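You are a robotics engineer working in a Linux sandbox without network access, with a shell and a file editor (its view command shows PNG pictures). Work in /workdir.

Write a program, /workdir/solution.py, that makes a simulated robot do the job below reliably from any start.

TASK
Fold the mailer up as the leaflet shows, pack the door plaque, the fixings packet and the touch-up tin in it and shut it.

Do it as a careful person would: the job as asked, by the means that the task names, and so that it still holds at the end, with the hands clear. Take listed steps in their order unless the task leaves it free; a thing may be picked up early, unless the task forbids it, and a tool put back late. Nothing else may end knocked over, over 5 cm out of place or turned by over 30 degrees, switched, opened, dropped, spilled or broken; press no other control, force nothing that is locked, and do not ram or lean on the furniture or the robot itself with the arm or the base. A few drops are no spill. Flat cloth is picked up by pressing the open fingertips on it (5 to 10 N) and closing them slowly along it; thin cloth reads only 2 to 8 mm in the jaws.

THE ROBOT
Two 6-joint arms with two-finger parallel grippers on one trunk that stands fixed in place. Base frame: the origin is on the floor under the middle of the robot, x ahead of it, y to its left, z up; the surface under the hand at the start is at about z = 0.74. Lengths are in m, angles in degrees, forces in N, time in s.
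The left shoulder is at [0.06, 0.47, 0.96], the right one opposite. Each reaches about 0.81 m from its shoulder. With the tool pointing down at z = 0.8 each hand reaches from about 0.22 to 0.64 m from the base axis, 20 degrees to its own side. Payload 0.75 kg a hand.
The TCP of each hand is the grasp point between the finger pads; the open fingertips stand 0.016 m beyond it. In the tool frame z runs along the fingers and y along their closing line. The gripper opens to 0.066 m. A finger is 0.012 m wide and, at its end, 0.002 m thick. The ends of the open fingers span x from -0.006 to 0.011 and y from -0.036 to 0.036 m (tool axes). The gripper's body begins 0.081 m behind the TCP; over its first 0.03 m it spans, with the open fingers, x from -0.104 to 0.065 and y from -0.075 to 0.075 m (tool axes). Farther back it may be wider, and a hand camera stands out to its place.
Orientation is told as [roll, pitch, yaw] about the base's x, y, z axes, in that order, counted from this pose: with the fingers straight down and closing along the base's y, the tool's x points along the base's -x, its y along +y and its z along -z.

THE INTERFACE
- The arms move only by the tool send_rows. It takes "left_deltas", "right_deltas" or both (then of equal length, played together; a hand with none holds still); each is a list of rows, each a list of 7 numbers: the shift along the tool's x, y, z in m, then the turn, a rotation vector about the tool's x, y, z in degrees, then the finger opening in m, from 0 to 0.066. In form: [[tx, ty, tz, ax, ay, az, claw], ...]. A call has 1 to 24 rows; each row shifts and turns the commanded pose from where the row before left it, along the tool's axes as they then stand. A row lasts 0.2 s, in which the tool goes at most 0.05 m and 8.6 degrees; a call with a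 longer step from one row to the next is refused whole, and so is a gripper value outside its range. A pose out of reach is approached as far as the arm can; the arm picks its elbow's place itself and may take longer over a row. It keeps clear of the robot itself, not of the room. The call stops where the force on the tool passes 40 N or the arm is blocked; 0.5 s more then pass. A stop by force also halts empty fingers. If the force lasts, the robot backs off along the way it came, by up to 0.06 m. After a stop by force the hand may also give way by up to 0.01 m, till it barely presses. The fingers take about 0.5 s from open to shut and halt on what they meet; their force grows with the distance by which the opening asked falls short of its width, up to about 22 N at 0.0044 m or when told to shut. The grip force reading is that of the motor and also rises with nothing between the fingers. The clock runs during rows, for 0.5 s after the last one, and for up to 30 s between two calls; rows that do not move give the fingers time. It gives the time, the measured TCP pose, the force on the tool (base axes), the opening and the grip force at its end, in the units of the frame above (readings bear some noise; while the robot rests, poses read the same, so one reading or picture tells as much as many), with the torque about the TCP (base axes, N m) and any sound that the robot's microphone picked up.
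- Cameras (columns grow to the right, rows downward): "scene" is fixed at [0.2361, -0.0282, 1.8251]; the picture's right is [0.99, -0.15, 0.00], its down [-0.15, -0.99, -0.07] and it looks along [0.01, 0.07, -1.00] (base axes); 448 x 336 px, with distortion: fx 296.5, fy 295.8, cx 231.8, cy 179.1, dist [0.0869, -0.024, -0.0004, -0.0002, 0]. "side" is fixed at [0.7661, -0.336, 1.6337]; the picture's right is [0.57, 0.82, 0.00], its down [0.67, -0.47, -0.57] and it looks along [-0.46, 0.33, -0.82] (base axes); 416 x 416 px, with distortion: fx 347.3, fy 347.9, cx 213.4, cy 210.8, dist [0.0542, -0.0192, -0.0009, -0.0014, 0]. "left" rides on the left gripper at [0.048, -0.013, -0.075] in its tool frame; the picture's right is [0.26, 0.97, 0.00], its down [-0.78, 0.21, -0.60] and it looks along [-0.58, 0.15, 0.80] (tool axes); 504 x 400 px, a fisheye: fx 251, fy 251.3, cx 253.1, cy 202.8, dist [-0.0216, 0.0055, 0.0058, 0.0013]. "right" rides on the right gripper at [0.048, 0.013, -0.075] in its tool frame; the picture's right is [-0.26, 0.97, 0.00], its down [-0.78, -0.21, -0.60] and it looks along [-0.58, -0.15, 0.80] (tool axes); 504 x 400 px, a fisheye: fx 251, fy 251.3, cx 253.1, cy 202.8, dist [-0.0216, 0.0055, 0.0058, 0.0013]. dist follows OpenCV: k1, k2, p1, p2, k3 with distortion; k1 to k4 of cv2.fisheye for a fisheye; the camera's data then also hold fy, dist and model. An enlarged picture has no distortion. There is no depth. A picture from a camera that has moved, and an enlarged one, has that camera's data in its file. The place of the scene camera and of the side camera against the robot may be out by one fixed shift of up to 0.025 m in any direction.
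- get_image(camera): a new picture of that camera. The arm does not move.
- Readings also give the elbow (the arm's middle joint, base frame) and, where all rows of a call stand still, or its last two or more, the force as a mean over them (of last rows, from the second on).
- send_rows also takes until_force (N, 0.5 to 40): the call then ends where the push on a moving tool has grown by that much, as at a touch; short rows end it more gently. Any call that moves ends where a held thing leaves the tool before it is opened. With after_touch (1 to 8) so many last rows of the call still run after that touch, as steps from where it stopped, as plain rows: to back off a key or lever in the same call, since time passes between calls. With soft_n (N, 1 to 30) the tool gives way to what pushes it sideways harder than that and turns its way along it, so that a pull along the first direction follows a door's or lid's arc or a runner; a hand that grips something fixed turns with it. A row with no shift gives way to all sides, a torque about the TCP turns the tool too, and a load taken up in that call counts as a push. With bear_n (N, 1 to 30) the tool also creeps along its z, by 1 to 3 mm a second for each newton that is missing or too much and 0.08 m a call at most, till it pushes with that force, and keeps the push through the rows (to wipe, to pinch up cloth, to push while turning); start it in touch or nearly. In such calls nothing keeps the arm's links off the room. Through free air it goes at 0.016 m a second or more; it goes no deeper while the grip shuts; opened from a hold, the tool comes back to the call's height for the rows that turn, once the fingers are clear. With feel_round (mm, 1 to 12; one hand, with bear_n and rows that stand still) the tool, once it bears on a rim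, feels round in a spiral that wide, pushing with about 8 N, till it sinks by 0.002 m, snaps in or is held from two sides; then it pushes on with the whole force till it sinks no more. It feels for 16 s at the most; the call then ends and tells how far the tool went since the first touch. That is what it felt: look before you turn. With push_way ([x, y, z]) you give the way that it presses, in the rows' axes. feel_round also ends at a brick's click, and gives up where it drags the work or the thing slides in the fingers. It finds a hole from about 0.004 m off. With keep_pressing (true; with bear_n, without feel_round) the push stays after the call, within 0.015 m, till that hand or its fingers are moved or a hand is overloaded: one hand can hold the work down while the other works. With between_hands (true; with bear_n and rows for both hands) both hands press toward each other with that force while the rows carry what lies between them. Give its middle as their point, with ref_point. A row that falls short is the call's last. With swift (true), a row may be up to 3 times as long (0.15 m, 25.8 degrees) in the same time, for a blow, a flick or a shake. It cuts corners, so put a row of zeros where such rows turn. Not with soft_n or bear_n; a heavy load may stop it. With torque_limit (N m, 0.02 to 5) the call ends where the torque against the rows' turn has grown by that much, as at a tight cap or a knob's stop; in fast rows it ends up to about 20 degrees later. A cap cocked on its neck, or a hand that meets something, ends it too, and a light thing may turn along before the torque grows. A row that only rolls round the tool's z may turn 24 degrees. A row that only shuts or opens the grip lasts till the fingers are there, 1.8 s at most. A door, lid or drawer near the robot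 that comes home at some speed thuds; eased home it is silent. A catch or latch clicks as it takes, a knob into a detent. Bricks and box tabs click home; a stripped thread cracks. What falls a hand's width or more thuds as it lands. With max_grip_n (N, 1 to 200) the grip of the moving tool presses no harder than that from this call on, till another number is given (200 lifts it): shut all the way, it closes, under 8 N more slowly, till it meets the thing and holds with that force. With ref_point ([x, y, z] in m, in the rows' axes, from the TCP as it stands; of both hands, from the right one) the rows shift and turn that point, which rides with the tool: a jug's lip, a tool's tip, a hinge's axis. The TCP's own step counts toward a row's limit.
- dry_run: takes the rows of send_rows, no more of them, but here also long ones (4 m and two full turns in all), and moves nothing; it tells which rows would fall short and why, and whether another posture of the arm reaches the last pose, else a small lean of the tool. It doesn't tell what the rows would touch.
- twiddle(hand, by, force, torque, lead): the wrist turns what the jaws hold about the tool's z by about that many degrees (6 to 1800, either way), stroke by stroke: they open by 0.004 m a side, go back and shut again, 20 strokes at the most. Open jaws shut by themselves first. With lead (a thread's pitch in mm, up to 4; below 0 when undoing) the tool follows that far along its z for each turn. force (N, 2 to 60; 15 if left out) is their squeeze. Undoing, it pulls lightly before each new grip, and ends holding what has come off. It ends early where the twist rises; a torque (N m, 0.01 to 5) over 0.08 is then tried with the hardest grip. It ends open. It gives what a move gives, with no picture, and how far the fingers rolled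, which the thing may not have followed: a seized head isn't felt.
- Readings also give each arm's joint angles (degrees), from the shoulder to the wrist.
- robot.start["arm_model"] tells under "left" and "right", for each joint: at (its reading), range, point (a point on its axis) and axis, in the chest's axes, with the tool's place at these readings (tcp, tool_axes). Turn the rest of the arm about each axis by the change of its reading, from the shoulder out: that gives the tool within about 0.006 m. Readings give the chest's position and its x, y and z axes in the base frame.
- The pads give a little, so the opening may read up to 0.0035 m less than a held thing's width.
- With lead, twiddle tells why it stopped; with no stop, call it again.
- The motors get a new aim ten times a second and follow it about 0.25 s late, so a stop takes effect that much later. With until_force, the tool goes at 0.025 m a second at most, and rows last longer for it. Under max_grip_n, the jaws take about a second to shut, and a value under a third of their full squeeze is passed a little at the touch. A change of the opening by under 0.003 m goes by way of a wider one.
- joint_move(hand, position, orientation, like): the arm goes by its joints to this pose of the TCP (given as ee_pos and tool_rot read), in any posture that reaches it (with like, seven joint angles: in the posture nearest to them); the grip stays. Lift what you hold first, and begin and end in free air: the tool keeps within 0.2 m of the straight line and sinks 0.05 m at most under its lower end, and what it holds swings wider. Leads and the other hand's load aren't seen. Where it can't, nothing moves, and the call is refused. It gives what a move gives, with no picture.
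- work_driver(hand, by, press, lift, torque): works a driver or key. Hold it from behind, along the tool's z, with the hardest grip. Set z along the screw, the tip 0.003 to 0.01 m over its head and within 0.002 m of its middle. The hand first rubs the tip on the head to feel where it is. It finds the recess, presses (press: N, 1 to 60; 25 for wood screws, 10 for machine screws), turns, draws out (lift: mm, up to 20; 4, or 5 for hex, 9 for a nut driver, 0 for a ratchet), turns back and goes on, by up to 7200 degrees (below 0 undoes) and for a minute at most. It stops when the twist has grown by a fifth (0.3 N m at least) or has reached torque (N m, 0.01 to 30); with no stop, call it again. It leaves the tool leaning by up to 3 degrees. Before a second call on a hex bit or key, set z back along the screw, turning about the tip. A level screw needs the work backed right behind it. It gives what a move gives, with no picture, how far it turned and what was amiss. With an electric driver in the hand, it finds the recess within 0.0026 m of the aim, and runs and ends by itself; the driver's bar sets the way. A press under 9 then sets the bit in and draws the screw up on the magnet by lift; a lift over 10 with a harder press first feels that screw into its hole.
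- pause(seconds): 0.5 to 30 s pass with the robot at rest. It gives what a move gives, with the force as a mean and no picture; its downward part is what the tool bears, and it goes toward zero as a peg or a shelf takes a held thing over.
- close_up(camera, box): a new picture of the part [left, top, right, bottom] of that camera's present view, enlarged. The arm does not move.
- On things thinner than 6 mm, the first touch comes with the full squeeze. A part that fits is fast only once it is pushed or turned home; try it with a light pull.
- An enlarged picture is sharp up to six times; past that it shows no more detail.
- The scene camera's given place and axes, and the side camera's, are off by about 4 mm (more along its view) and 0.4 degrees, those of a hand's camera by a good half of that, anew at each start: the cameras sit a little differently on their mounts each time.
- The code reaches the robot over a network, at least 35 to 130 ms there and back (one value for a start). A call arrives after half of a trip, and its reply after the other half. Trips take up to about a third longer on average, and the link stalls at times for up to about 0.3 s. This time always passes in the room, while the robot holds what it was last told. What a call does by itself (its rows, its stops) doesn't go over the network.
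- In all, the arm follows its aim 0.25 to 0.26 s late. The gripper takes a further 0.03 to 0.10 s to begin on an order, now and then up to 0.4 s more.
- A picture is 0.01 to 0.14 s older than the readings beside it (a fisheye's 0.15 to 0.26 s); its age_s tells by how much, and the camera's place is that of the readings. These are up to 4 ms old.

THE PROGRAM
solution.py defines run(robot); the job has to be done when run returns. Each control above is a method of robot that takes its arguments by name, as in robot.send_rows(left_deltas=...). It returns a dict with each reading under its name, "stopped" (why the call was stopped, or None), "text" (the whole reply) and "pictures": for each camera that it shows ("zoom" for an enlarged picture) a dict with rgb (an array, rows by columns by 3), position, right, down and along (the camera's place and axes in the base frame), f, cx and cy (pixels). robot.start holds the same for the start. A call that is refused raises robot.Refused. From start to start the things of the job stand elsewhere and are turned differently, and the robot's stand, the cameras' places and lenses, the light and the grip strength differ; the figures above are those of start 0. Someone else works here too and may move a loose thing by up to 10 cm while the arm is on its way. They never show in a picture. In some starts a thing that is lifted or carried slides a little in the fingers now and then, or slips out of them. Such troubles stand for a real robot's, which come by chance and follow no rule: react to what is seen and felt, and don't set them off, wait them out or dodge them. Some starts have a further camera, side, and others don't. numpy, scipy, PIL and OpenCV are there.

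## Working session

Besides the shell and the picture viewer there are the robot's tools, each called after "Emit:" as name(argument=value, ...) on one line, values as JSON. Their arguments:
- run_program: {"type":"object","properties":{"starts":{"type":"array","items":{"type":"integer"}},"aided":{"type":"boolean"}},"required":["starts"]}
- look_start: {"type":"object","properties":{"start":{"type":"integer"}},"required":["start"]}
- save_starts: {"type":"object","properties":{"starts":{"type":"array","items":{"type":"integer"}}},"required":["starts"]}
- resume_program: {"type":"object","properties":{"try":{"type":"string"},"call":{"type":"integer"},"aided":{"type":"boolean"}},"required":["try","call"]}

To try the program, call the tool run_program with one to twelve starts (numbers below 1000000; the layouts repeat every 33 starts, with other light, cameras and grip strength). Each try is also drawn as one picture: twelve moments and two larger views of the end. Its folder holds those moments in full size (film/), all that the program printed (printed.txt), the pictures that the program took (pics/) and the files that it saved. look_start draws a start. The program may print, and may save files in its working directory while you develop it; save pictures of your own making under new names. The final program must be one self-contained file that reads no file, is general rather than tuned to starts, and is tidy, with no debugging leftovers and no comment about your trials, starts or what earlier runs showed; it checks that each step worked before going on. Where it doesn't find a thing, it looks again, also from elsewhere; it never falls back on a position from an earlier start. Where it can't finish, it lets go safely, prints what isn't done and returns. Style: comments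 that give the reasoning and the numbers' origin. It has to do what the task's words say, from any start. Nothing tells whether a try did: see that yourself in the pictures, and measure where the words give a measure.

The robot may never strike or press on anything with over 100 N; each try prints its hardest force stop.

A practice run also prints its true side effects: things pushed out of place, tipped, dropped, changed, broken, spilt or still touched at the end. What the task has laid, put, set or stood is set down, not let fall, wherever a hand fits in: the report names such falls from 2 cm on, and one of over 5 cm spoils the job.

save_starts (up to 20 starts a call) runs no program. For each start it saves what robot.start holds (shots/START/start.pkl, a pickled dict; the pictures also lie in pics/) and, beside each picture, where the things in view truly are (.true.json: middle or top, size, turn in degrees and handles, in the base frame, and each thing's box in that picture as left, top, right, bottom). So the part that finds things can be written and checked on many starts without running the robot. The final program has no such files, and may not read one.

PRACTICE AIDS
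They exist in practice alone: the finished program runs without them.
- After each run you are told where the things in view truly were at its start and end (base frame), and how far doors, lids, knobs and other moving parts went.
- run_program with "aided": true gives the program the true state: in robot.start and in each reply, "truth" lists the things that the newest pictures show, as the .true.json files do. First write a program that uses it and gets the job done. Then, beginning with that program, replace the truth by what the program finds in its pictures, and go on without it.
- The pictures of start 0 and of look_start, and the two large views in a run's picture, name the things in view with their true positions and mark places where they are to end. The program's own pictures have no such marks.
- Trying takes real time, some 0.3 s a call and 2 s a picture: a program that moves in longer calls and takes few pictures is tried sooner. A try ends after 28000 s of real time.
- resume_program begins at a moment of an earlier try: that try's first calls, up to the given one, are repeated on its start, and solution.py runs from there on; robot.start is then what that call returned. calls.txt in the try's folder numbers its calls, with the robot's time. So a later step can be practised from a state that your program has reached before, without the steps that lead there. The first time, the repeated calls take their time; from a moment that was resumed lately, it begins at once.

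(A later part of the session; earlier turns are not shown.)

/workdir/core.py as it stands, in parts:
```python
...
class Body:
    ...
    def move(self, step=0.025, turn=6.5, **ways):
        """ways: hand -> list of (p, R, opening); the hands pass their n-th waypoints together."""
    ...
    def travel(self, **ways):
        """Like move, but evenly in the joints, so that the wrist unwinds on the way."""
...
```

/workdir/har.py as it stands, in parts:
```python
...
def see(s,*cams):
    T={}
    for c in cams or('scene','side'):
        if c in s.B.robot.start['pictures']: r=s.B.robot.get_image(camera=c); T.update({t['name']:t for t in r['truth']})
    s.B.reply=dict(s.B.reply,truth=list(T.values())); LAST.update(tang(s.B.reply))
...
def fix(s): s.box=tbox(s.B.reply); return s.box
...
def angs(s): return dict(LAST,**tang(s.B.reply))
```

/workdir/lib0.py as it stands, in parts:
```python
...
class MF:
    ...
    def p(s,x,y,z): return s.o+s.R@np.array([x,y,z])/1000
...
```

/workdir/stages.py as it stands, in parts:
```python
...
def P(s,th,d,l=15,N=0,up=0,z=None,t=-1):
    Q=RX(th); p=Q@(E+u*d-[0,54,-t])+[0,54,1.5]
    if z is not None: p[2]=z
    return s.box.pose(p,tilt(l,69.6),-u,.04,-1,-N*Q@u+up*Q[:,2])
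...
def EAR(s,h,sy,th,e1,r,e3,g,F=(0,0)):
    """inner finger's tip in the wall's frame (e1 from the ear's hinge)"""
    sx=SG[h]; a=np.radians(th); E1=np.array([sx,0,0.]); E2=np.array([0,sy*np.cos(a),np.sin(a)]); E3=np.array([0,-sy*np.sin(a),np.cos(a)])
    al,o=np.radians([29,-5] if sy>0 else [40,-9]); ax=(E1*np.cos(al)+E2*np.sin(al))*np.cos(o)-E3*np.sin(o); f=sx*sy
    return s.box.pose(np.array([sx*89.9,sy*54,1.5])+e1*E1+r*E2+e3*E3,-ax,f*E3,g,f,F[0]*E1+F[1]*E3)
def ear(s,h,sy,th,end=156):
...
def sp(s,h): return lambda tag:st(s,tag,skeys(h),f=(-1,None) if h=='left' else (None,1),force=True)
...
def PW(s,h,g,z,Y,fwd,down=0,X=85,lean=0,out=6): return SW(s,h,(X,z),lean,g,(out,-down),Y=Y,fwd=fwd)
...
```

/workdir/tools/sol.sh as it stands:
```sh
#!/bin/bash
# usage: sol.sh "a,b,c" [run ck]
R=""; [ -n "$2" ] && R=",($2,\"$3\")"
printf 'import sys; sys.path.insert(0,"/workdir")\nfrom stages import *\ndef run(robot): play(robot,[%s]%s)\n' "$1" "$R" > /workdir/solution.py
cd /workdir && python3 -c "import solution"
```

```bash
cd /workdir; cat har.py; cat chk.py; cat dry.py; cat /tmp/d8.py
```

```text
"""development harness: stages with checkpoints"""
from dev import *
import glob
Body.take=_take=sys.modules['dev']._take
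class Counted:
    def __init__(s,robot,n=0): s.__dict__.update(r=robot,n=n,start=robot.start,Refused=robot.Refused)
    def __getattr__(s,k):
        f=getattr(s.r,k)
        def g(**a):
            s.n+=1; return f(**a)
        return g
class S: pass
def save(s,name):
    s.last=dict(LAST); B=s.B; rb=B.robot; rp=B.reply; B.robot=None; B.reply={k:v for k,v in rp.items() if k!='pictures'}
    pickle.dump((s,rb.n,rb.start),open(f'ck_{name}.pkl','wb')); B.robot=rb; B.reply=rp; print(f'== {name} call {rb.n}')
def play(robot,stages,resume=None):
    if resume:
        s,n,st=pickle.load(open(glob.glob('/workdir/runs/%03d_*/ck_%s.pkl'%resume)[0],'rb')); s.B.robot=Counted(robot,n); s.B.robot.start=st; LAST.update(getattr(s,'last',{}))
        d=max(np.abs(np.array(robot.start[h+'_ee_pos'])-s.B.reply[h+'_ee_pos']).max() for h in HANDS)
        if d>.001: print('RESUME MISMATCH',d)
    else:
        s=S(); s.B,s.box=begin(Counted(robot))
    for f in stages:
        f(s); save(s,f.__name__)
def see(s,*cams):
    T={}
    for c in cams or('scene','side'):
        if c in s.B.robot.start['pictures']: r=s.B.robot.get_image(camera=c); T.update({t['name']:t for t in r['truth']})
    s.B.reply=dict(s.B.reply,truth=list(T.values())); LAST.update(tang(s.B.reply))
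def shot(s,P=(0,0,30),half=60,cam='side'):
    r=zoom(s.B.robot,cam,s.B.robot.start['pictures'][cam],s.box.p(*P),half); return r
def ints(v): return str(np.round(v).astype(int).tolist()).replace(' ','')
def st(s,tag,keys=None,f=(0,0),force=False):
    B,box=s.B,s.box; r=B.reply; m=truth(r).get('mailer'); t=tang(r); LAST.update(t); o=f'{tag} {r["time"]:.0f}s'
    for h,k in zip(HANDS,f):
        if k is not None: o+=f' {h[0].upper()}'+ints(box.tip(B.arm[h],k))+('F'+ints(box.R.T@B.arm[h].force) if force else '')
    if m: o+=' M'+str(box.inv(np.array(m['centre'])).round().astype(int).tolist()).replace(' ','')+f"{m['yaw']-np.degrees(box.yaw):+.0f} t{m['tilt']}"
    print(o,' '.join(f'{k}={v:g}' for k,v in sorted(t.items()) if (k in keys if keys else abs(v)>.9)))
def drag(s,to,X=110,Y=40,F=5.5,lean=15,az=0):
    B,box=s.B,s.box
    P=lambda b,z,f=0,v=(0,0):{h:[b.pose((g*X,np.clip(Y-g*X*np.tan((box.yaw+to.yaw+np.pi)/2),-38,40),z),mir(tilt(lean,az),g),[-1,0,0],F=(0,0,-f))] for h,g in SG.items()}
    B.move(**P(box,60),free=True); B.move(**P(box,12),free=True)
    B.move(**{h:P(box,3)[h]+P(box,3,F)[h] for h in SG},step=.005)
    n=int(max(np.linalg.norm(to.o-box.o),abs(to.yaw-box.yaw)*X/1000)/.006)+1
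    W=[P(Box(*(box.o+(to.o-box.o)*t)[:2],box.yaw+(to.yaw-box.yaw)*t),3,F) for t in np.arange(1,n+1)/n]
    B.move(**{h:[w[h][0] for w in W]+[None] for h in SG}); s.box=to; st(s,'dragged',force=True)
    B.move(**{h:P(to,3)[h]+P(to,12)[h]+P(to,60)[h] for h in SG},step=.015)
    s.box=tbox(B.reply)
LOC=pickle.load(open('/workdir/cache/loc.pkl','rb')); LAST={}
def tbox(r):
    T=truth(r); LAST.update(tang(r)); F=fold(LAST); A,W=[],[]
    if 'mailer' in T: A.append([0,0]); W.append(T['mailer']['centre'][:2])
    now=tang(r)
    for n,t in T.items():
        if 'now' not in t: continue
        k=SHORT[n[7:]]; j=k; ok=True
        while PANELS[j]['parent']: ok&=j in now; j=PANELS[j]['parent']
        if ok:
            for p,w in zip(LOC[k],(t['centre'],t['pivot'])): A.append((F[k][:3,:3]@p+F[k][:3,3])[:2]); W.append(w[:2])
    A=np.array(A)/1000; W=np.array(W); a,w=A-A.mean(0),W-W.mean(0)
    yaw=np.arctan2(np.sum(a[:,0]*w[:,1]-a[:,1]*w[:,0]),np.sum(a*w)) if len(A)>3 else np.radians(T['mailer']['yaw'])
    return Box(*(W.mean(0)-rot([0,0,yaw])[:2,:2]@A.mean(0)),yaw)
def fix(s): s.box=tbox(s.B.reply); return s.box
def torque(th,most,k):
    """hinge moment at th degrees for a hinge that has been bent to `most` before"""
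    most=max(most,th,5); return max(0,k*np.radians(th-.58*(most-5)))
def RX(d): return rot([np.radians(d),0,0])
def notch(box,th,X,r,alpha,off,g,t=-1.5,most=0,T=0,k=1.0,load=1):
    """lower finger under the back wall's right corner"""
    Q=RX(th); a,o=np.radians([alpha,off]); ax=Q@np.array([np.cos(a)*np.cos(o),np.sin(a)*np.cos(o),np.sin(o)])
    f=load*torque(th,most,k)/(r/1000)
    return box.pose(Q@[X,r,t]+[0,54,1.5],-ax,-Q[:,2],g,1,Q@[0,-T*f,f])
def ori(lean,az,roll):
    z=tilt(lean,az); a=np.radians(az); y0=np.array([np.sin(a),-np.cos(a),0]); return z,rot(z*np.radians(roll))@y0
def goto(s,to,tol=.008):
    for i in range(3):
        if np.linalg.norm(to.o-s.box.o)<tol and abs(to.yaw-s.box.yaw)<.045: break
        drag(s,Box(*(to.o+.07*(to.o-s.box.o))[:2],to.yaw+.2*(to.yaw-s.box.yaw)),Y=40 if max(to.o[0],s.box.o[0])<.34 else 0)
    print('at',s.box.o.round(3).tolist(),round(np.degrees(s.box.yaw),1))
def ex(s,*skip,**ang):
    s.ang=dict(getattr(s,'ang',{}),**ang); s.skip=skip
def snap(s): pass
def angs(s): return dict(LAST,**tang(s.B.reply))
"""offline reach / clearance checks"""
import os; os.environ['OPENBLAS_NUM_THREADS']='1'
from dev import *
from scipy.spatial import cKDTree
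def boxpts(x,y,z,d=5):
    g=[np.linspace(a,b,max(2,int((b-a)/d)+1)) for a,b in(x,y,z)]
    P=np.stack(np.meshgrid(*g),-1).reshape(-1,3)
    on=np.any([(P[:,i]==g[i][0])|(P[:,i]==g[i][-1]) for i in range(3)],0); return P[on]
def finger():
    P=[]
    for h in np.r_[0:30:2,30:85:4]:
        w=np.interp(h,[0,46,60,85],[4.7,19.5,27,27]); cx=np.interp(h,[0,46],[3,1.5])
        yi=np.interp(h,[0,60,85],[0,6,6]); yo=np.interp(h,[0,47,55,85],[2.1,24,25.5,25.5]); wo=np.interp(h,[0,31,60,85],[4.7,12,20,20])
        for t in np.linspace(-1,1,7): P+=[[cx+t*w,yi,16.3-h],[cx+t*wo,yo,16.3-h]]
        for s in(1,-1):
            for t in(.33,.66): P.append([cx+s*(w+(wo-w)*t),yi+(yo-yi)*t,16.3-h])
    return np.array(P)
FING=finger()
def BODY(h):
    s=-1 if h=='left' else 1
    return np.vstack([boxpts((-20,20),(-73,73),(-105,-72),7),boxpts((42,65),(s*13-14,s*13+14),(-95,-64),7),boxpts((20,55),(-10,10),(-120,-95),9),
      boxpts((-104,-55),(-23,23),(-135,-84),8),boxpts((-60,-20),(-20,20),(-150,-110),9),boxpts((-30,30),(-38,38),(-200,-105),10)])
BODYS={h:BODY(h) for h in HANDS}
def handpts(h,p,R,g):
    F=FING+[0,g*500,0]; return p+np.vstack([F,F*[1,-1,1],BODYS[h]])@R.T/1000
TIPMASK=np.r_[FING[:,2]>12,FING[:,2]>12,np.zeros(len(BODYS['left']),bool)]
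DM={}
for k,p in PANELS.items():
    lo=p['poly'].min(0)-40; n=((p['poly'].max(0)+40-lo)*2).astype(int); im=np.full(n[::-1],255,np.uint8); cv2.fillPoly(im,[np.round((p['poly']-lo)*2).astype(np.int32)],0)
    DM[k]=(lo,n-1,cv2.distanceTransform(im,cv2.DIST_L2,5)/2)
FC={}
def paneldist(P,ang):
    """P in box frame mm -> {panel: clearance of each point}"""
    out={}; key=tuple(sorted(ang.items()))
    if key not in FC: FC[key]=fold(ang)
    if ang.get('nose'): P=(P-[0,-54,1.5])@rot([np.radians(ang['nose']),0,0])+[0,-54,1.5]
    if ang.get('pitch'): P=(P-[0,54,1.5])@rot([-np.radians(ang['pitch']),0,0])+[0,54,1.5]
    for k,M in FC[key].items():
        Q=(P-([0,0,1.5]+M[:3,3]))@M[:3,:3]; lo,n,D=DM[k]; i=np.clip((Q[:,:2]-lo)*2+.5,0,n).astype(int)
        out[k]=np.hypot(D[i[:,1],i[:,0]],np.maximum(np.abs(Q[:,2])-1.5,0))
    return out
START=pickle.load(open('/workdir/shots/27/start.pkl','rb'))
ARMS={h:Arm(h,START) for h in HANDS}
def check(box,ang,tag='',near=8,q0=None,**poses):
    s=f'{tag:10s}'; P={}
    for h,(p,R,g,*_) in poses.items():
        a=ARMS[h]; q=a.q
        p0,R0,_=a.fk(q); dr=rotvec(R0.T@R)
        for t in np.linspace(0,1,8)[1:]:
            if q is not None: q=a.ik(p0+(p-p0)*t,R0@rot(dr*t),q)
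        s+=f' {h[0].upper()}:'+('NOIK' if q is None else str(np.degrees(q).round().astype(int).tolist()).replace(' ','')+('LIM' if np.any(q<a.limits[:,0]+.05)|np.any(q>a.limits[:,1]-.05) else ''))
        W=handpts(h,p,R,g); P[h]=(W-box.o)@box.R*1000
        s+=f' lowbody{P[h][2*len(FING):,2].min():.0f}'
        for k,d in paneldist(P[h],ang).items():
            m=d[~TIPMASK].min()
            if m<near and not (k=='floor' and m>3): s+=f' {k}={m:.0f}'
    if len(P)==2: s+=f' | hands {cKDTree(P["left"]).query(P["right"])[0].min():.0f}'
    print(s); return P
def picture(scenes,out='/workdir/view/a.png',sc=.9):
    rows=[]
    for P,ang in scenes:
        ims=[]
        for u,v,o in(((1,0,0),(0,1,0),(270,290)),((1,0,0),(0,0,1),(270,400)),((0,1,0),(0,0,1),(240,400))):
            im=np.full((int(440*sc),int(540*sc),3),255,np.uint8); pr=lambda Q:(np.stack([Q@u+o[0],o[1]-Q@v],1)*sc).astype(int)
            for h,c in(('left',(200,120,0)),('right',(0,120,230))):
                for x,y in pr(P[h]) if h in P else []: cv2.circle(im,(int(x),int(y)),1,c,-1)
            for k,M in fold(ang).items():
                Q=np.c_[PANELS[k]['poly'],np.zeros(len(PANELS[k]['poly']))]@M[:3,:3].T+M[:3,3]+[0,0,1.5]; cv2.polylines(im,[pr(Q).astype(np.int32)],True,(0,0,0),1,cv2.LINE_AA)
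            ims.append(im)
        rows.append(np.hstack(ims))
    cv2.imwrite(out,np.vstack(rows))
def ori(lean,az,roll):
    """tool z, y: leaning toward az; roll=0: fingers close along the level line across the lean, camera up; 90: closing in the lean's plane"""
    z=tilt(lean,az); a=np.radians(az); y0=np.array([np.sin(a),-np.cos(a),0]); return z,rot(z*np.radians(roll))@y0
def solve(h,p,R):
    a=ARMS[h]; best=None
    for q0 in (a.q,a.q+[0,.3,0,.8,-.5,0],a.q+[0,.3,0,-.8,-.5,0]):
        q=a.ik(p,R,q0)
        if q is None: continue
        q=(q+np.pi)%(2*np.pi)-np.pi
        if q[4]<0: q=q+[0,0,0,np.pi,-2*q[4],np.pi]; q=(q+np.pi)%(2*np.pi)-np.pi
        return q
HGT=np.r_[16.3-FING[:,2],16.3-FING[:,2]]
def margins(box,h,pose,angs,others=(),skip=()):
    p,R,g=pose[:3]; W=handpts(h,p,R,g); P=(W-box.o)@box.R*1000; n=2*len(FING); m={}
    m['table']=P[n:,2].min()-6; m['ftable']=((P[:n,2]-min(P[:n][HGT<3,2].min(),3))/np.maximum(HGT,1))[HGT>10].min()*100
    m['stand']=np.maximum(W[:,0]-.21,W[:,2]-.85).min()*1000
    far=np.r_[HGT>14,np.ones(len(P)-n,bool)]; w=np.r_[np.clip(50/np.maximum(HGT,1),1,3),np.ones(len(P)-n)]
    for ang in angs:
        for k,d in paneldist(P[far],ang).items():
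            if k not in skip: m[k]=min(m.get(k,99),((d-(0 if True else 2))*w[far]).min())
    for O in others: m['hand']=min(m.get('hand',99),O.query(P)[0].min()-8)
    return m,P
def jm(h,pose):
    q=solve(h,*pose[:2]); a=ARMS[h]
    if q is None: return {'ik':-99},None
    d=np.degrees(q); lim=np.degrees(a.limits)
    J=a.fk(q)[2]; M=np.linalg.solve(J@J.T+1e-4*np.eye(6),J)[3:]; fr=max(np.linalg.norm(M@[0,3,e*3.2,0,0,0]) for e in(1,-1))
    return {'force':(30-fr)*1.5,'shoulder':(66-d[1])*2,'elbow':d[2]-35,'wrist':min(d[4]-10,120-d[4])*2,'roll':165-abs(d[5]),'fore':150-abs(d[3])},d
def best(box,h,tip,angs,g=0,finger=0,others=(),skip=(),leans=range(0,65,10),azs=range(0,360,15),rolls=range(0,360,30),top=4,cond=None):
    out=[]; trees=[cKDTree(O) for O in others]
    for l in leans:
        for az in (azs if l else list(azs)[:1]):
            for r in rolls:
                z,y=ori(l,az,r)
                if cond and not cond(z,y): continue
                pose=box.pose(tip,z,y,g,finger); W=handpts(h,*pose[:3])
                if W[2*len(FING):,2].min()<TABLE+.005 or np.maximum(W[:,0]-.205,W[:,2]-.845).min()<0: continue
                m,P=margins(box,h,pose,angs,trees,skip); out.append([min(m.values()),l,az,r,m,pose])
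    out.sort(key=lambda o:-o[0]); res=[]
    for o in out:
        if len(res)>=top and o[0]<res[top-1][0]: break
        j,q=jm(h,o[5]); o[4].update(j); o[0]=min(o[4].values()); res.append(o+[q]); res.sort(key=lambda o:-o[0])
    for o in res[:top]: print(f'  {h} {tip} lean {o[1]} az {o[2]} roll {o[3]}:',' '.join(f'{k}={v:.0f}' for k,v in sorted(o[4].items(),key=lambda kv:kv[1])[:4]),None if o[6] is None else o[6].round().astype(int).tolist())
    return res
def pts(box,h,pose): return (handpts(h,*pose[:3])-box.o)@box.R*1000
def report(box,h,pose,angs,tag='',others=(),skip=()):
    m,P=margins(box,h,pose,angs,[cKDTree(O) for O in others],skip); j,q=jm(h,pose); m.update(j)
    print(tag,h,' '.join(f'{k}={v:.0f}' for k,v in sorted(m.items(),key=lambda kv:kv[1])[:5]),None if q is None else q.round().astype(int).tolist()); return P

def search(box,h,tip,angs,g=0,finger=0,others=(),skip=(),lean=(0,80),az=(-180,180),roll=(0,360),n=500,top=2,tag=''):
    """random search, then local refinement; tip may be a function of a vector in [0,1]^2"""
    rs=np.random.RandomState(0); trees=[cKDTree(O) for O in others]; lo,hi=np.array([lean,az,roll,(0,1),(0,1)],float).T; T=tip if callable(tip) else lambda u:tip
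    def f(x,floor=-1e9):
        pose=box.pose(T(x[3:]),*ori(*x[:3]),g,finger); m,P=margins(box,h,pose,angs,trees,skip); q=None
        if min(m.values())>floor: j,q=jm(h,pose); m.update(j)
        v=np.array(list(m.values()),float); return v.min()+.05*np.minimum(v,15).mean(),x,m,q
    C=[]
    for i in range(n): C.append(f(lo+(hi-lo)*rs.rand(5),0 if i>20 else -1e9)); 
    C=sorted([c for c in C if c[3] is not None],key=lambda c:-c[0])[:top+2]; R=[]
    for c in C:
        for i in range(90):
            d=f(np.clip(c[1]+rs.randn(5)*[5,8,12,.25,.25]*(1-i/110),lo,hi),c[0]-1)
            if d[3] is not None and d[0]>c[0]: c=d
        R.append(c)
    for v,x,m,q in sorted(R,key=lambda c:-c[0])[:top]: print(f'{tag} {h} {np.round(T(x[3:])).astype(int).tolist()} ori{tuple(np.round(x[:3]).astype(int).tolist())}:',' '.join(f'{k}={v:.0f}' for k,v in sorted(m.items(),key=lambda kv:kv[1])[:4]),q.round().astype(int).tolist(),flush=True)
"""dry run of stages: clearances along every move"""
import sys; sys.path.insert(0,'/workdir')
import chk, har, stages, inspect
from chk import *
def run(names,box,ang,start=None,thr=5,pic=None):
    s=har.S(); s.box=box; s.ang=dict(ang); s.skip=(); B=s.B=Body(type('R',(),dict(start=START,pause=lambda *a,**k:None,get_image=lambda *a,**k:None))())
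    B.take=lambda r:r; B.settle=lambda *a,**k:True; s.dry=True
    for h,pose in (start(s) if start else {}).items():
        a=B.arm[h]; a.goal_q=a.q=solve(h,*pose[:2]); a.grip=pose[2]
    def send(plan,**o):
        worst={}; n=len(next(iter(plan.values())))
        for i in range(n):
            P={}; M={}
            for h in plan: B.arm[h].side=np.clip(B.arm[h].side+(plan[h][i][0]-B.arm[h].goal_q)/np.radians(.3),-1,1)
            for h in plan: B.arm[h].goal_q,B.arm[h].grip,B.arm[h].push=plan[h][i]; B.arm[h].q=plan[h][i][0]
            for h,a in B.arm.items():
                pose=(*a.goal,a.grip)
                if h in plan:
                    m,P[h]=margins(s.box,h,pose,[s.ang],skip=('floor',)+tuple(k for k in s.skip if h=='right' or k not in('back','lid','earBR','wingR') or len(s.skip)<4)); d=np.degrees(a.goal_q); m.pop('ftable')
                    m.update(shoulder=(66-d[1])*2,elbow=d[2]-35,wrist=min(abs(d[4])-8,120-d[4])*2,roll=172-abs(d[5]))
                    J=a.fk(a.goal_q)[2]; Fr=np.linalg.solve(J@J.T+1e-4*np.eye(6),J@(-a.side*[.5,3.4,3.7,.3,.3,.05]))[3:]-a.push; m['force']=35-np.linalg.norm(Fr)
                    M.update({h[0].upper()+k:v for k,v in m.items()})
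                else: P[h]=pts(s.box,h,pose)
            M['hands']=cKDTree(P['left']).query(P['right'])[0].min()-8
            for k,v in M.items():
                if v<worst.get(k,(thr,))[0]: worst[k]=(v,i)
        f=[x for x in inspect.stack() if x.filename.endswith('stages.py') and x.function!='<lambda>'][0]
        if worst: print(f'{f.function}:{f.lineno} n={n}',' '.join(f'{k}={v:.0f}@{i}' for k,(v,i) in sorted(worst.items(),key=lambda kv:kv[1])))
        s.P=P; return True
    B.send=send
    for k in('st','see','shot','fix'): setattr(stages,k,lambda *a,**k:None)
    stages.angs=lambda s:s.ang
    sc=[]; stages.snap=lambda s:sc.append((s.P,dict(s.ang)))
    for n in names.split(','): getattr(stages,n)(s)
    if sc: picture(sc[:3],sc=.7)
    return s
import sys; sys.path.insert(0,'/workdir')
from dry import *
for w in eval(sys.argv[2]):
    print('--',w); stages.WORK[:]=w[:3]; stages.FPO[:]=w[3:] or stages.FPO
    try: run(sys.argv[1],Box(.30,-.025,np.radians(-110)),dict(back=21,lid=9),lambda s:dict(left=stages.H1(s,6),right=stages.P(s,36,50,34)))
    except Trouble as e: print(e)
```

Emit:
resume_program(try="079_start27", call=48, aided=true)

```text
start 27: the program crashed; ended at 174 s after 58 calls; force stops 1, the hardest at 42 N; side effects: mailer left side is still touched; mailer left inner is still touched; mailer lid is still touched; mailer flap is still touched; picture: runs/081_start27/film.png
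truly, at the start (base frame, m): mailer middle [0.324, -0.002, 0.741], turned -87.0 degrees; door plaque middle [0.3, 0.336, 0.748], turned 127.0 degrees; mailer inside top [0.328, -0.002, 0.743], turned -87.0 degrees; fixings packet middle [0.381, -0.291, 0.748], turned 132.0 degrees; touch-up tin middle [0.486, -0.314, 0.748], turned -162.0 degrees; mailer left back ear middle [0.403, 0.116, 0.741], turned to 0.0 degrees (shut 90.0, open 0.0); mailer left lid wing middle [0.49, 0.112, 0.741], turned to 0.0 degrees (shut 90.0, open 0.0); mailer left outer wall middle [0.317, 0.124, 0.741], turned to -0.0 degrees (shut 90.0, open 0.0); mailer left wall top middle [0.316, 0.16, 0.741], turned to 0.0 degrees (shut 90.0, open 0.0); mailer back wall middle [0.41, 0.002, 0.741], turned to -0.0 degrees (shut 90.0, open 0.0); mailer left inner wall middle [0.314, 0.195, 0.741], turned to 0.0 degrees (shut 90.0, open 0.0); mailer lid middle [0.495, 0.006, 0.741], turned to -0.0 degrees (shut 90.0, open 0.0); mailer left front ear middle [0.233, 0.107, 0.741], turned to -0.0 degrees (shut 90.0, open 0.0); mailer tuck flap middle [0.576, 0.011, 0.741], turned to -0.0 degrees (shut 90.0, open 0.0); mailer front wall middle [0.238, -0.006, 0.741], turned to 0.0 degrees (shut 90.0, open 0.0); mailer right back ear middle [0.414, -0.111, 0.741], turned to 0.0 degrees (shut 90.0, open 0.0)
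truly, at the end (base frame, m): mailer middle [0.37, 0.005, 0.745], turned -95.0 degrees; door plaque middle [0.3, 0.336, 0.748], turned 127.0 degrees; mailer inside top [0.374, 0.005, 0.747], turned -95.0 degrees; fixings packet middle [0.398, -0.274, 0.748], turned 119.0 degrees; touch-up tin middle [0.486, -0.314, 0.748], turned -162.0 degrees; mailer left inner wall middle [0.379, 0.091, 0.783], turned to 109.4 degrees (shut 90.0, open 0.0); mailer left outer wall middle [0.379, 0.097, 0.781], turned to 89.9 degrees (shut 90.0, open 0.0); mailer left back ear middle [0.411, 0.091, 0.78], turned to 89.5 degrees (shut 90.0, open 0.0); mailer left wall top middle [0.38, 0.093, 0.814], turned to 70.7 degrees (shut 90.0, open 0.0); mailer left front ear middle [0.344, 0.097, 0.783], turned to 89.5 degrees (shut 90.0, open 0.0); mailer right lid wing middle [0.42, -0.109, 0.858], turned to -1.4 degrees (shut 90.0, open 0.0); mailer left lid wing middle [0.438, 0.102, 0.864], turned to 0.6 degrees (shut 90.0, open 0.0); mailer back wall middle [0.427, -0.001, 0.777], turned to 86.3 degrees (shut 90.0, open 0.0); mailer front wall middle [0.313, 0.009, 0.778], turned to 82.0 degrees (shut 90.0, open 0.0); mailer right back ear middle [0.417, -0.114, 0.772], turned to 0.4 degrees (shut 90.0, open 0.0); mailer lid middle [0.429, -0.004, 0.861], turned to 5.8 degrees (shut 90.0, open 0.0)
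truly, parts that move: mailer left back ear turns from 90 (shut) to 0 (open) degrees: 0 at the start, 0 to 161.2 on the way, 89.5 at the end; mailer left lid wing turns from 90 (shut) to 0 (open) degrees: 0 at the start, -0.5 to 0.6 on the way, 0.6 at the end; mailer left outer wall turns from 90 (shut) to 0 (open) degrees: -0 at the start, -0 to 89.9 on the way, 89.9 at the end; mailer left wall top turns from 90 (shut) to 0 (open) degrees: 0 at the start, 0 to 81 on the way, 70.7 at the end; mailer back wall turns from 90 (shut) to 0 (open) degrees: -0 at the start, -0 to 89.2 on the way, 86.3 at the end; mailer left inner wall turns from 90 (shut) to 0 (open) degrees: 0 at the start, -0.1 to 109.4 on the way, 109.4 at the end; mailer lid turns from 90 (shut) to 0 (open) degrees: -0 at the start, -0 to 11 on the way, 5.8 at the end; mailer left front ear turns from 90 (shut) to 0 (open) degrees: -0 at the start, -34.4 to 140.9 on the way, 89.5 at the end
sed its limit at 42 N (the readings are from after the stop); the commanded pose is now the measured one']
(14, 35) 167s L[-84,30,9]F[-7,-7,5] M[-6,8,1]-5 t0 back=87.4 earBL=89.5 earFL=90 innerL=105.2 outerL=89.9 topL=70
after 168s L[-80,34,28]F[-2,-1,-9] M[-6,7,2]-3 t0 back=87.6 earBL=89.4 earFL=89.3 innerL=102 outerL=89.2 topL=65.6
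== palmL call 102
pinched 171s L[-89,-8,33]F[6,11,18] R[68,50,56]F[-2,-3,0] M[-1,-15,6]+5 t2 back=86.5 earBL=89.5 earFL=89.5 innerL=109.4 lid=5.5 outerL=89.9 outerR=2.6 topL=70.7 wingR=-1.4
0.0089
let go 174s L[-89,-10,32]F[0,3,17] R[161,73,115]F[-5,11,-8] M[0,-17,5]+6 t2 back=86.3 earBL=89.5 earFL=89.5 front=82 innerL=109.4 lid=5.8 outerL=89.9 topL=70.7 wingR=-1.4
== holdL call 106
Traceback (most recent call last):
  File "solution.py", line 3, in run
    def run(robot): play(robot,[front3,earFL,earBL,hookL,rollL,palmL,holdL,earBR,earFR,hookR,rollR,palmR],(79,"lift2"))
                    ~~~~^^^^^^^^^^^^^^^^^^^^^^^^^^^^^^^^^^^^^^^^^^^^^^^^^^^^^^^^^^^^^^^^^^^^^^^^^^^^^^^^^^^^^^^^^^^^^^^
  File "/workdir/har.py", line 24, in play
    f(s); save(s,f.__name__)
    ~^^^
  File "/workdir/stages.py", line 248, in earBR
    def earBR(s): fix(s); ear(s,'right',1,angs(s)['back'])
                          ~~~^^^^^^^^^^^^^^^^^^^^^^^^^^^^^
  File "/workdir/stages.py", line 66, in ear
    a0=min(angs(s).get(n,0),0); e=rho*np.sin(np.radians(a0))-16; ex(s); mv([EAR(s,h,sy,th,95,70,-10,.04),EAR(s,h,sy,th,70,45,e-2,.04)],free=True); mv([EAR(s,h,sy,th,rho+3,r,e,.04)],free=True); p('behind'); ex(s,n)
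                                                                        ~~^^^^^^^^^^^^^^^^^^^^^^^^^^^^^^^^^^^^^^^^^^^^^^^^^^^^^^^^^^^^^^^^^^^^^^^
  File "/workdir/stages.py", line 62, in <lambda>
    p=lambda tag:st(s,tag,(n,w,'lid','wing'+n[-1]),f=(0,fs[1]) if h=='right' else (fs[0],0)); rho,r=39,30; mv=lambda W,**k:B.move(**{h:W},**k)
                                                                                                                           ~~~~~~^^^^^^^^^^^^^
  File "/workdir/core.py", line 230, in move
    raise Trouble(f"the {h} hand cannot reach {np.round(p + dp * k / n, 3)} {q if q is None else np.degrees(q).round()}")
core.Trouble: the right hand cannot reach [ 0.43 -0.2   0.83] [ 16.  32. 116.  91.  54. 180.]
```

```bash
cd /workdir; cat runs/081_start27/printed.txt | cut -c1-220; ls runs/081_start27/pics | tail -20
```

```text
behind 90s L[23,-120,20]F[2,2,5] R[73,90,46]F[-5,7,16] M[0,0,2]-0 t0 back=51.8 earFL=0.1 earFR=0.3 front=29.8 lid=10.4
90 93s L[25,-51,58]F[6,0,5] R[73,91,45]F[0,-1,16] M[0,1,5]-1 t4 back=54.5 earFL=0.1 earFR=0.3 front=88.8 lid=10.5
125 94s L[19,-24,39]F[18,9,-6] R[74,92,44]F[1,0,16] M[-2,4,2]-2 t0 back=49.9 earFL=0.1 earFR=0.2 front=128.5 lid=10.5 outerL=0.4
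151 96s L[21,-11,30]F[-3,-10,25] R[77,95,44]F[3,2,17] M[0,7,1]-3 t0 back=49.6 earFL=-15.5 earFR=-15.5 front=145.4 lid=10.5 outerL=0
held 101s L[21,-10,27]F[-2,-7,19] R[77,96,43]F[3,3,16] M[0,7,1]-3 t0 back=49.3 earFL=-34.2 earFR=-34.2 front=150.4 lid=10.5 outerL=0
raised 106s L[21,-19,42]F[0,-1,-8] R[76,57,58]F[-3,2,28] M[1,4,2]-2 t0 back=89.2 earFL=-14.3 earFR=-14.3 front=130.7 lid=7.6
rest 108s L[5,-67,105]F[12,8,-6] R[76,57,58]F[-2,2,30] M[2,4,2]-1 t0 back=89 earFL=-14.3 earFR=-14.3 front=86.7 lid=7.7
== front3 call 61
behind 115s L[-132,-81,34] R[73,54,58] M[1,-1,1]+0 t0 earFL=-14 lid=7.8
120 118s L[-73,-28,31] R[73,54,58] M[2,-2,2]+1 t0 earFL=122.3 front=88.9 lid=8.2 wingL=0
shut 120s L[-73,-39,31] R[74,55,58] M[2,-1,1]+1 t0 earFL=139 front=93.8 lid=8.2
0.0182
held 122s L[-72,-39,30] R[74,55,58] M[2,-1,1]+1 t0 earFL=140.9 front=93.9 lid=8.2
rest 125s L[-169,-38,79] R[74,55,58] M[3,0,2]+1 t0 earFL=79.9 lid=8.2 wingL=0
== earFL call 70
behind 129s L[-130,71,29] R[72,55,58] M[1,0,2]+0 t0 back=88.8 earBL=0.1 lid=8.2 wingL=0
120 132s L[-75,26,33] R[73,54,58] M[1,-2,2]+1 t0 back=88.8 earBL=125.3 lid=8.3 wingL=0
shut 134s L[-67,44,30] R[73,55,58] M[1,0,2]+0 t0 back=88.7 earBL=160.6 lid=8.3 wingL=-0.5
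0.0151
held 136s L[-67,44,31] R[73,55,58] M[1,0,2]+0 t0 back=88.7 earBL=161.2 lid=8.4 wingL=-0.4
rest 139s L[-170,36,80] R[73,55,58] M[1,0,2]+0 t0 back=88.7 earBL=90.7 lid=8.4 wingL=0.6
== earBL call 78
lifted 144s L[-243,21,9]F[0,-12,7] M[-1,-6,29]+1 t24 back=45 innerL=-0 outerL=0 topL=1.1
under 146s L[-218,21,6]F[-2,-12,7] M[-1,-5,29]+1 t24 back=44.6 earBL=90.7 innerL=-0 outerL=0 topL=1.1
lowered 148s L[-213,24,13]F[-3,5,-10] M[5,-5,2]+1 t0 back=83.5 earBL=90.7 innerL=5.6 outerL=8.5 topL=6.1
== hookL call 86
130 151s L[-88,-25,101]F[4,12,-9] M[3,-5,2]+3 t0 back=84.5 earBL=90.7 earFL=88.7 innerL=4.3 outerL=86.5 topL=13
225 154s L[-61,-21,37]F[-9,-9,4] M[3,-5,2]+3 t0 back=85 earBL=90.6 earFL=89.2 front=81.6 innerL=68 outerL=88.5 topL=81
258 156s L[-78,-12,38]F[15,14,-9] M[0,-1,4]+1 t2 back=85.1 earBL=89.4 earFL=89.3 front=81.7 innerL=94.5 outerL=89.2 topL=76.3
== rollL call 91
ready 159s L[-84,40,32]F[9,0,8] M[-6,8,2]-5 t0 back=88.2 earBL=89.4 earFL=89.4 innerL=98.9 outerL=89.3 topL=73.6
(16, 14) 162s L[-84,34,11]F[11,-1,16] M[-6,8,1]-5 t0 back=88.3 earBL=89.5 earFL=89.4 innerL=104.2 outerL=89.6 topL=70.7
(14, 20) 163s L[-84,33,11]F[9,-2,28] M[-6,8,1]-5 t0 back=88.3 earBL=89.5 earFL=89.4 innerL=104.3 outerL=89.6 topL=70.7
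(14, 25) 164s L[-84,32,9]F[13,0,30] M[-6,8,1]-5 t0 back=88.3 earBL=89.5 earFL=89.4 innerL=104.4 outerL=89.6 topL=70.7
(14, 30) 166s L[-84,31,8]F[6,-4,36] M[-6,8,1]-5 t0 back=88.3 earBL=89.5 earFL=89.4 innerL=104.6 outerL=89.6 topL=70.6
   >> 166.9 ['stopped in row 3 (left hand): the force on the tool passed its limit at 42 N (the readings are from after the stop); the commanded pose is now the measured one']
(14, 35) 167s L[-84,30,9]F[-7,-7,5] M[-6,8,1]-5 t0 back=87.4 earBL=89.5 earFL=90 innerL=105.2 outerL=89.9 topL=70
after 168s L[-80,34,28]F[-2,-1,-9] M[-6,7,2]-3 t0 back=87.6 earBL=89.4 earFL=89.3 innerL=102 outerL=89.2 topL=65.6
== palmL call 102
pinched 171s L[-89,-8,33]F[6,11,18] R[68,50,56]F[-2,-3,0] M[-1,-15,6]+5 t2 back=86.5 earBL=89.5 earFL=89.5 innerL=109.4 lid=5.5 outerL=89.9 outerR=2.6 topL=70.7 wingR=-1.4
0.0089
let go 174s L[-89,-10,32]F[0,3,17] R[161,73,115]F[-5,11,-8] M[0,-17,5]+6 t2 back=86.3 earBL=89.5 earFL=89.5 front=82 innerL=109.4 lid=5.8 outerL=89.9 topL=70.7 wingR=-1.4
== holdL call 106
Traceback (most recent call last):
  File "solution.py", line 3, in run
    def run(robot): play(robot,[front3,earFL,earBL,hookL,rollL,palmL,holdL,earBR,earFR,hookR,rollR,palmR],(79,"lift2"))
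                    ~~~~^^^^^^^^^^^^^^^^^^^^^^^^^^^^^^^^^^^^^^^^^^^^^^^^^^^^^^^^^^^^^^^^^^^^^^^^^^^^^^^^^^^^^^^^^^^^^^^
  File "/workdir/har.py", line 24, in play
    f(s); save(s,f.__name__)
    ~^^^
  File "/workdir/stages.py", line 248, in earBR
    def earBR(s): fix(s); ear(s,'right',1,angs(s)['back'])
                          ~~~^^^^^^^^^^^^^^^^^^^^^^^^^^^^^
  File "/workdir/stages.py", line 66, in ear
    a0=min(angs(s).get(n,0),0); e=rho*np.sin(np.radians(a0))-16; ex(s); mv([EAR(s,h,sy,th,95,70,-10,.04),EAR(s,h,sy,th,70,45,e-2,.04)],free=True); mv([EAR(s,h,sy,th,rho+3,r,e,.04)],free=True); p('behind'); ex(s,n)
                                                                        ~~^^^^^^^^^^^^^^^^^^^^^^^^^^^^^^^^^^^^^^^^^^^^^^^^^^^^^^^^^^^^^^^^^^^^^^^
  File "/workdir/stages.py", line 62, in <lambda>
    p=lambda tag:st(s,tag,(n,w,'lid','wing'+n[-1]),f=(0,fs[1]) if h=='right' else (fs[0],0)); rho,r=39,30; mv=lambda W,**k:B.move(**{h:W},**k)
                                                                                                                           ~~~~~~^^^^^^^^^^^^^
  File "/workdir/core.py", line 230, in move
    raise Trouble(f"the {h} hand cannot reach {np.round(p + dp * k / n, 3)} {q if q is None else np.degrees(q).round()}")
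core.Trouble: the right hand cannot reach [ 0.43 -0.2   0.83] [ 16.  32. 116.  91.  54. 180.]
109_scene.json
109_scene.png
110_side.json
110_side.png
115_scene.json
115_scene.png
116_side.json
116_side.png
118_scene.json
118_scene.png
119_side.json
119_side.png
126_scene.json
126_scene.png
127_side.json
127_side.png
130_scene.json
130_scene.png
131_side.json
131_side.png
```

View /workdir/runs/081_start27/film.png

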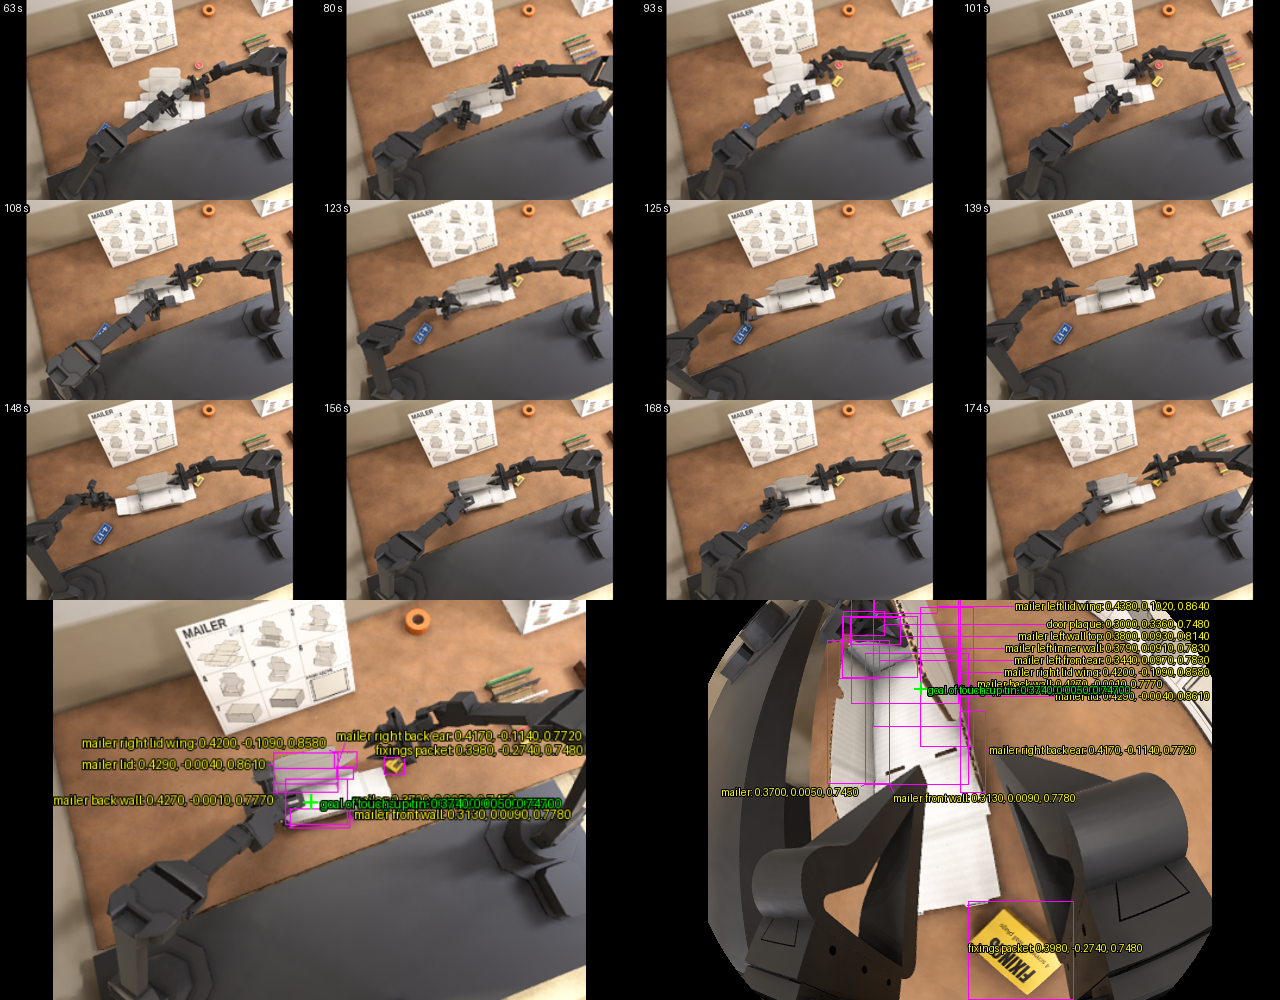

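```bash
cd /workdir; cat vis.py; cat >> stages.py <<'EOF'
def palm(s,h):
    B=s.B; p=sp(s,h); P=lambda *a,**k:PW(s,h,*a,**k); mv=lambda W,**k:B.move(**{h:W},**k); f=41
    mv([P(g,z,y,w,X=x,lean=l,out=o) for g,z,y,w,l,x,o in zip(np.linspace(.02,.066,8),np.linspace(30,22,8),np.linspace(-10,32,8),np.linspace(22,39,8),np.linspace(0,3,8),np.linspace(76,70,8),np.zeros(8))]+[P(.066,24,39,f,X=74,lean=3,out=1),P(.066,24,39,f,lean=3),None]); see(s); p('ready'); fix(s)
    for z,d in((12,12),(10,20),(10,25),(10,30),(10,34)):
        ok=mv([P(.066,z,41,f,d,lean=3),None,None]); p((z,d))
        if not ok or 'click' in B.reply['text']: break
    mv([P(.066,30,36,f,X=82,lean=3,out=0)]); see(s); p('after'); fix(s)
def earBR(s): fix(s); s.B.travel(right=[EAR(s,'right',1,88,110,90,-10,.04)]); ear(s,'right',1,angs(s)['back'])
EOF
tools/sol.sh palmL,holdL,earBR,earFR,hookR,rollR,palmR 81 rollL; python3 /tmp/d8.py fork,carry2,lift2,front3,earFL,earBL,hookL,rollL,palmL,holdL,earBR,earFR,hookR,rollR,palmR "[(.395,.01,-95)]" | tail -22
```

```text
import numpy as np, cv2
from scipy.spatial.transform import Rotation as Rot
from lib0 import project
def rot(v): return cv2.Rodrigues(np.asarray(v,float))[0]
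T=1.5
def _panels():
    P={}
    def sym(h): return h+[(-x,y) for x,y in h[::-1]]
    notch=[(11*np.cos(a),-118.7+11*np.sin(a)) for a in np.radians([90,67,45,22,0])]
    # name: parent, pivot, axis, outline
    P['floor']=(None,None,None,sym([(93.3,-54),(93.3,54)]))
    P['front']=('floor',(0,-54),(-1,0),sym(notch[1:]+[(89.9,-118.7),(89.9,-54)]))
    P['back']=('floor',(0,54),(1,0),sym([(89.9,54),(89.9,118.9)]))
    P['lid']=('back',(0,118.9),(1,0),sym([(82,118.9),(82,223.6)]))
    P['tuck']=('lid',(0,223.6),(1,0),sym([(77,223.6)]+[(55+22*np.cos(a),260+22*np.sin(a)) for a in np.radians([0,22,45,67,90])]))
    ear=[(89.9,57.2),(135.5,57.2),(139,61),(139,100.4),(114.5,114.7),(89.9,116)]
    for s,n in((1,'R'),(-1,'L')):
        def add(name,parent,x,poly): P[name+n]=(parent,(s*x,0),(0,-s),[(s*a,b) for a,b in poly])
        add('outer','floor',93.3,[(93.3,-54),(98,-55),(158.3,-55),(158.3,55),(98,55),(93.3,54)])
        add('top','outer'+n,158.3,[(158.3,-50.5),(165.2,-50.5),(165.2,50.5),(158.3,50.5)])
        h=[(165.2,-50),(226.8,-48),(226.8,-39),(230.2,-36.5),(230.2,-20),(226.8,-17.5)]
        add('inner','top'+n,165.2,h+[(a,-b) for a,b in h[::-1]])
        add('earB','back',89.9,ear); add('earF','front',89.9,[(a,-b) for a,b in ear])
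        add('wing','lid',82,[(82,122),(90,122.3),(96.5,124.8),(109.3,132.6),(118.6,141),(128.3,152.5),(137.3,165.4),(137.3,196.5),(82,217)])
    out={}
    for k,(pa,pv,ax,poly) in P.items():
        poly=np.array(poly,float)
        if cv2.contourArea(poly.astype(np.float32),True)<0: poly=poly[::-1]
        out[k]=dict(parent=pa,poly=poly,pivot=None if pv is None else np.array([*pv,0.]),axis=None if ax is None else np.array([*ax,0.]))
    return out
PANELS=_panels()
def _samples(step=5):
    for k,p in PANELS.items():
        pts=[];tan=[];free=[]
        for a,b in zip(p['poly'],np.roll(p['poly'],-1,0)):
            L=np.linalg.norm(b-a); t=(b-a)/L; n=np.array([t[1],-t[0]]); m=max(1,int(L/step))
            if L<4: continue
            for i in range(m):
                q=a+t*L*(i+.5)/m
                pts.append([*q,0]); tan.append([*t,0])
                free.append(not any(cv2.pointPolygonTest(o['poly'].astype(np.float32),tuple(map(float,q+.6*n)),False)>0 for j,o in PANELS.items() if j!=k))
        if k=='floor':
            for sx in(1,-1):
                for sy in(1,-1):
                    for d in(-7.5,-2.5,2.5,7.5):
                        for e in(1,-1): pts.append([sx*86.4+e*2.5,sy*28.2+d,0]); tan.append([0,-e,0]); free.append(True)
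                    for e in(1,-1): pts.append([sx*86.4,sy*28.2+e*11.4,0]); tan.append([e,0,0]); free.append(True)
        p['pts'],p['tan'],p['free']=np.array(pts),np.array(tan),np.array(free)
_samples()
def fold(ang):
    """4x4 placement of each panel in the box frame (mm) for hinge angles in degrees"""
    F={}
    for k,p in PANELS.items():
        M=np.eye(4)
        if p['parent']:
            R=rot(p['axis']*np.radians(ang.get(k,0))); M[:3,:3]=R; M[:3,3]=p['pivot']-R@p['pivot']; M=F[p['parent']]@M
        F[k]=M
    return F
FLAT=np.vstack([p['pts'][p['free']] for p in PANELS.values()])+[0,0,T]
FLATN=np.cross(np.vstack([p['tan'][p['free']] for p in PANELS.values()]),[0,0,1])
def sample(img,uv):
    uv=np.asarray(uv,np.float32); sh=uv.shape[:-1]; uv=uv.reshape(-1,2); n=len(uv)
    pad=(-n)%1000; uv=np.vstack([uv,np.zeros((pad,2),np.float32)]).reshape(-1,1000,2)
    return cv2.remap(img,uv,None,cv2.INTER_LINEAR,borderMode=cv2.BORDER_CONSTANT,borderValue=float('nan')).reshape(-1)[:n].reshape(sh)
def classes(rgb):
    """+1 card, -1 coloured background, 0 dark"""
    f=cv2.GaussianBlur(rgb.astype(np.float32),(0,0),1)+4; lo=f.min(2); 
    top=np.percentile(lo,97); white=np.median(f[lo>.85*top],0)
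    g=f/white; sat=1-g.min(2)/g.max(2)
    S=np.zeros(lo.shape,np.float32); S[(sat>.25)&(g.max(2)>.2)]=-1; S[(sat<.18)&(g.min(2)>.55)]=1
    return S,g
def moved(c,w,t,about):
    R=rot(w); d=dict(c)
    for k in('right','down','along'): d[k]=R@c[k]
    d['position']=about+R@(c['position']-about)+t
    return d
def fit_cam(c,o,Rb,about,coarse=True):
    """true camera pose from the flat blank; turn about `about` and shift"""
    S,g=classes(c['rgb']); W=lambda P:o+P@Rb.T/1000
    x=np.zeros(6)
    if coarse:
        Sb=cv2.GaussianBlur(S,(0,0),2); Pi,Po=W(FLAT[::3]-6*FLATN[::3]),W(FLAT[::3]+6*FLATN[::3]); PP=np.vstack([Pi,Po]); sg=np.r_[np.ones(len(Pi)),-np.ones(len(Po))]
        G=np.radians(np.arange(-8,8.1,2)); best=-1e9
        for w in np.stack(np.meshgrid(G,G,G),-1).reshape(-1,3):
            s=np.nansum(sample(Sb,project(moved(c,w,0,about),PP))*sg)
            if s>best: best,x[:3]=s,w
    I=np.ascontiguousarray(cv2.GaussianBlur(g.min(2),(0,0),.7)).astype(np.float32)
    P=W(FLAT); N=FLATN@Rb.T; sig=np.array([.1,.1,.1,.02,.02,.02])
    for r in(16,12,8,6,4,3,3):
        cc=moved(c,x[:3],x[3:],about); uv=project(cc,P); t=project(cc,P+np.cross([0,0,1],N)*.001)-uv
        n=np.stack([t[:,1],-t[:,0]],1); n/=np.linalg.norm(n,axis=1,keepdims=True); n*=np.sign(np.sum(n*(project(cc,P+N*.001)-uv),1))[:,None]
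        d=np.arange(-r-2,r+2.1,.5); pr=sample(I,uv[:,None]+d[None,:,None]*n[:,None])
        gr=(pr[:,:-4]-pr[:,4:])*(pr[:,:-4]>.55); gr=np.nan_to_num(gr); dd=d[2:-2]
        j=np.argmax(gr*np.exp(-.5*(dd/r)**2)*(np.abs(dd)<=r),1); j=np.clip(j,1,len(dd)-2); i=np.arange(len(j))
        a,b_,e=gr[i,j-1],gr[i,j],gr[i,j+1]; off=dd[j]+.5*np.clip(.5*(a-e)/np.minimum(a-2*b_+e,-1e-6),-1,1)
        ok=(b_>.15)&np.isfinite(pr).all(1)&((P-cc['position'])@cc['along']>0)
        if ok.sum()<12: return None
        tg=uv+off[:,None]*n
        for it in range(4):
            f=lambda x:np.sum((project(moved(c,x[:3],x[3:],about),P[ok])-tg[ok])*n[ok],1)
            r0=f(x); J=np.stack([(f(x+1e-5*e)-r0)/1e-5 for e in np.eye(6)],1); w=1/(1+(r0/max(.6,r/6))**2)**2
            H=J.T@(J*w[:,None])+np.diag(1/sig**2); x=x-np.linalg.solve(H,J.T@(w*r0)+x/sig**2)
    return dict(x=x,n=int((np.abs(r0)<1).sum()),rms=float(np.sqrt(np.sum(w*r0**2)/w.sum())),cov=np.linalg.inv(H),cam=moved(c,x[:3],x[3:],about),res=r0,ok=ok)
def draw(c,o,Rb,ang={},sc=1,col=(255,0,0)):
    im=cv2.resize(c['rgb'],None,fx=sc,fy=sc,interpolation=cv2.INTER_CUBIC); F=fold(ang)
    for k,p in PANELS.items():
        P=(p['pts']+[0,0,T])@F[k][:3,:3].T+F[k][:3,3]
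        for u in (project(c,o+P@Rb.T/1000)+.5)*sc-.5:
            if np.all(np.abs(u)<5000): cv2.circle(im,tuple(np.round(u).astype(int).tolist()),1,col,-1)
    return im
palm:256 n=12 LwingL=0@0 Lfront=0@8 Lforce=0@0
holdL:246 n=12 Llid=0@2 LwingL=0@3 Ltuck=0@3 Lforce=2@11 Lfront=5@0
0.0662
ear:67 n=13 RwingR=0@12
ear:68 n=6 RwingR=0@0 Rback=1@2
0.0662
ear:70 n=10 RwingR=0@0 Rback=1@0
ear:66 n=2 RearFR=4@1
ear:68 n=6 Rfront=0@1
0.0662
ear:70 n=10 Rfront=0@0
hook:218 n=21 LouterL=0@0 LtopL=0@0 LinnerL=0@0 LearFL=0@0 Lforce=3@0
hook:220 n=9 LouterL=0@0 LtopL=0@0 LinnerL=0@0 LearFL=0@0 Lforce=2@7
roll:229 n=8 Rlid=3@6 Rtuck=3@6 RwingR=5@6
roll:230 n=11 Rforce=-1@3 Rlid=3@0 RwingR=3@0
palm:252 n=12 Rfront=0@9 Rforce=3@10 Rlid=5@4
palm:254 n=6 RwingR=2@3 Rfront=2@0
palm:254 n=5 Rforce=-1@2 RwingR=1@0 Rfront=2@0
palm:254 n=4 Rforce=-6@1 RwingR=1@0 Rfront=2@0
palm:254 n=4 Rforce=-10@1 RwingR=1@0 Rfront=2@0
palm:254 n=4 Rforce=-14@1 RwingR=1@0 Rfront=2@0
palm:256 n=12 Rforce=-1@0 Rfront=0@7 RwingR=2@0
```

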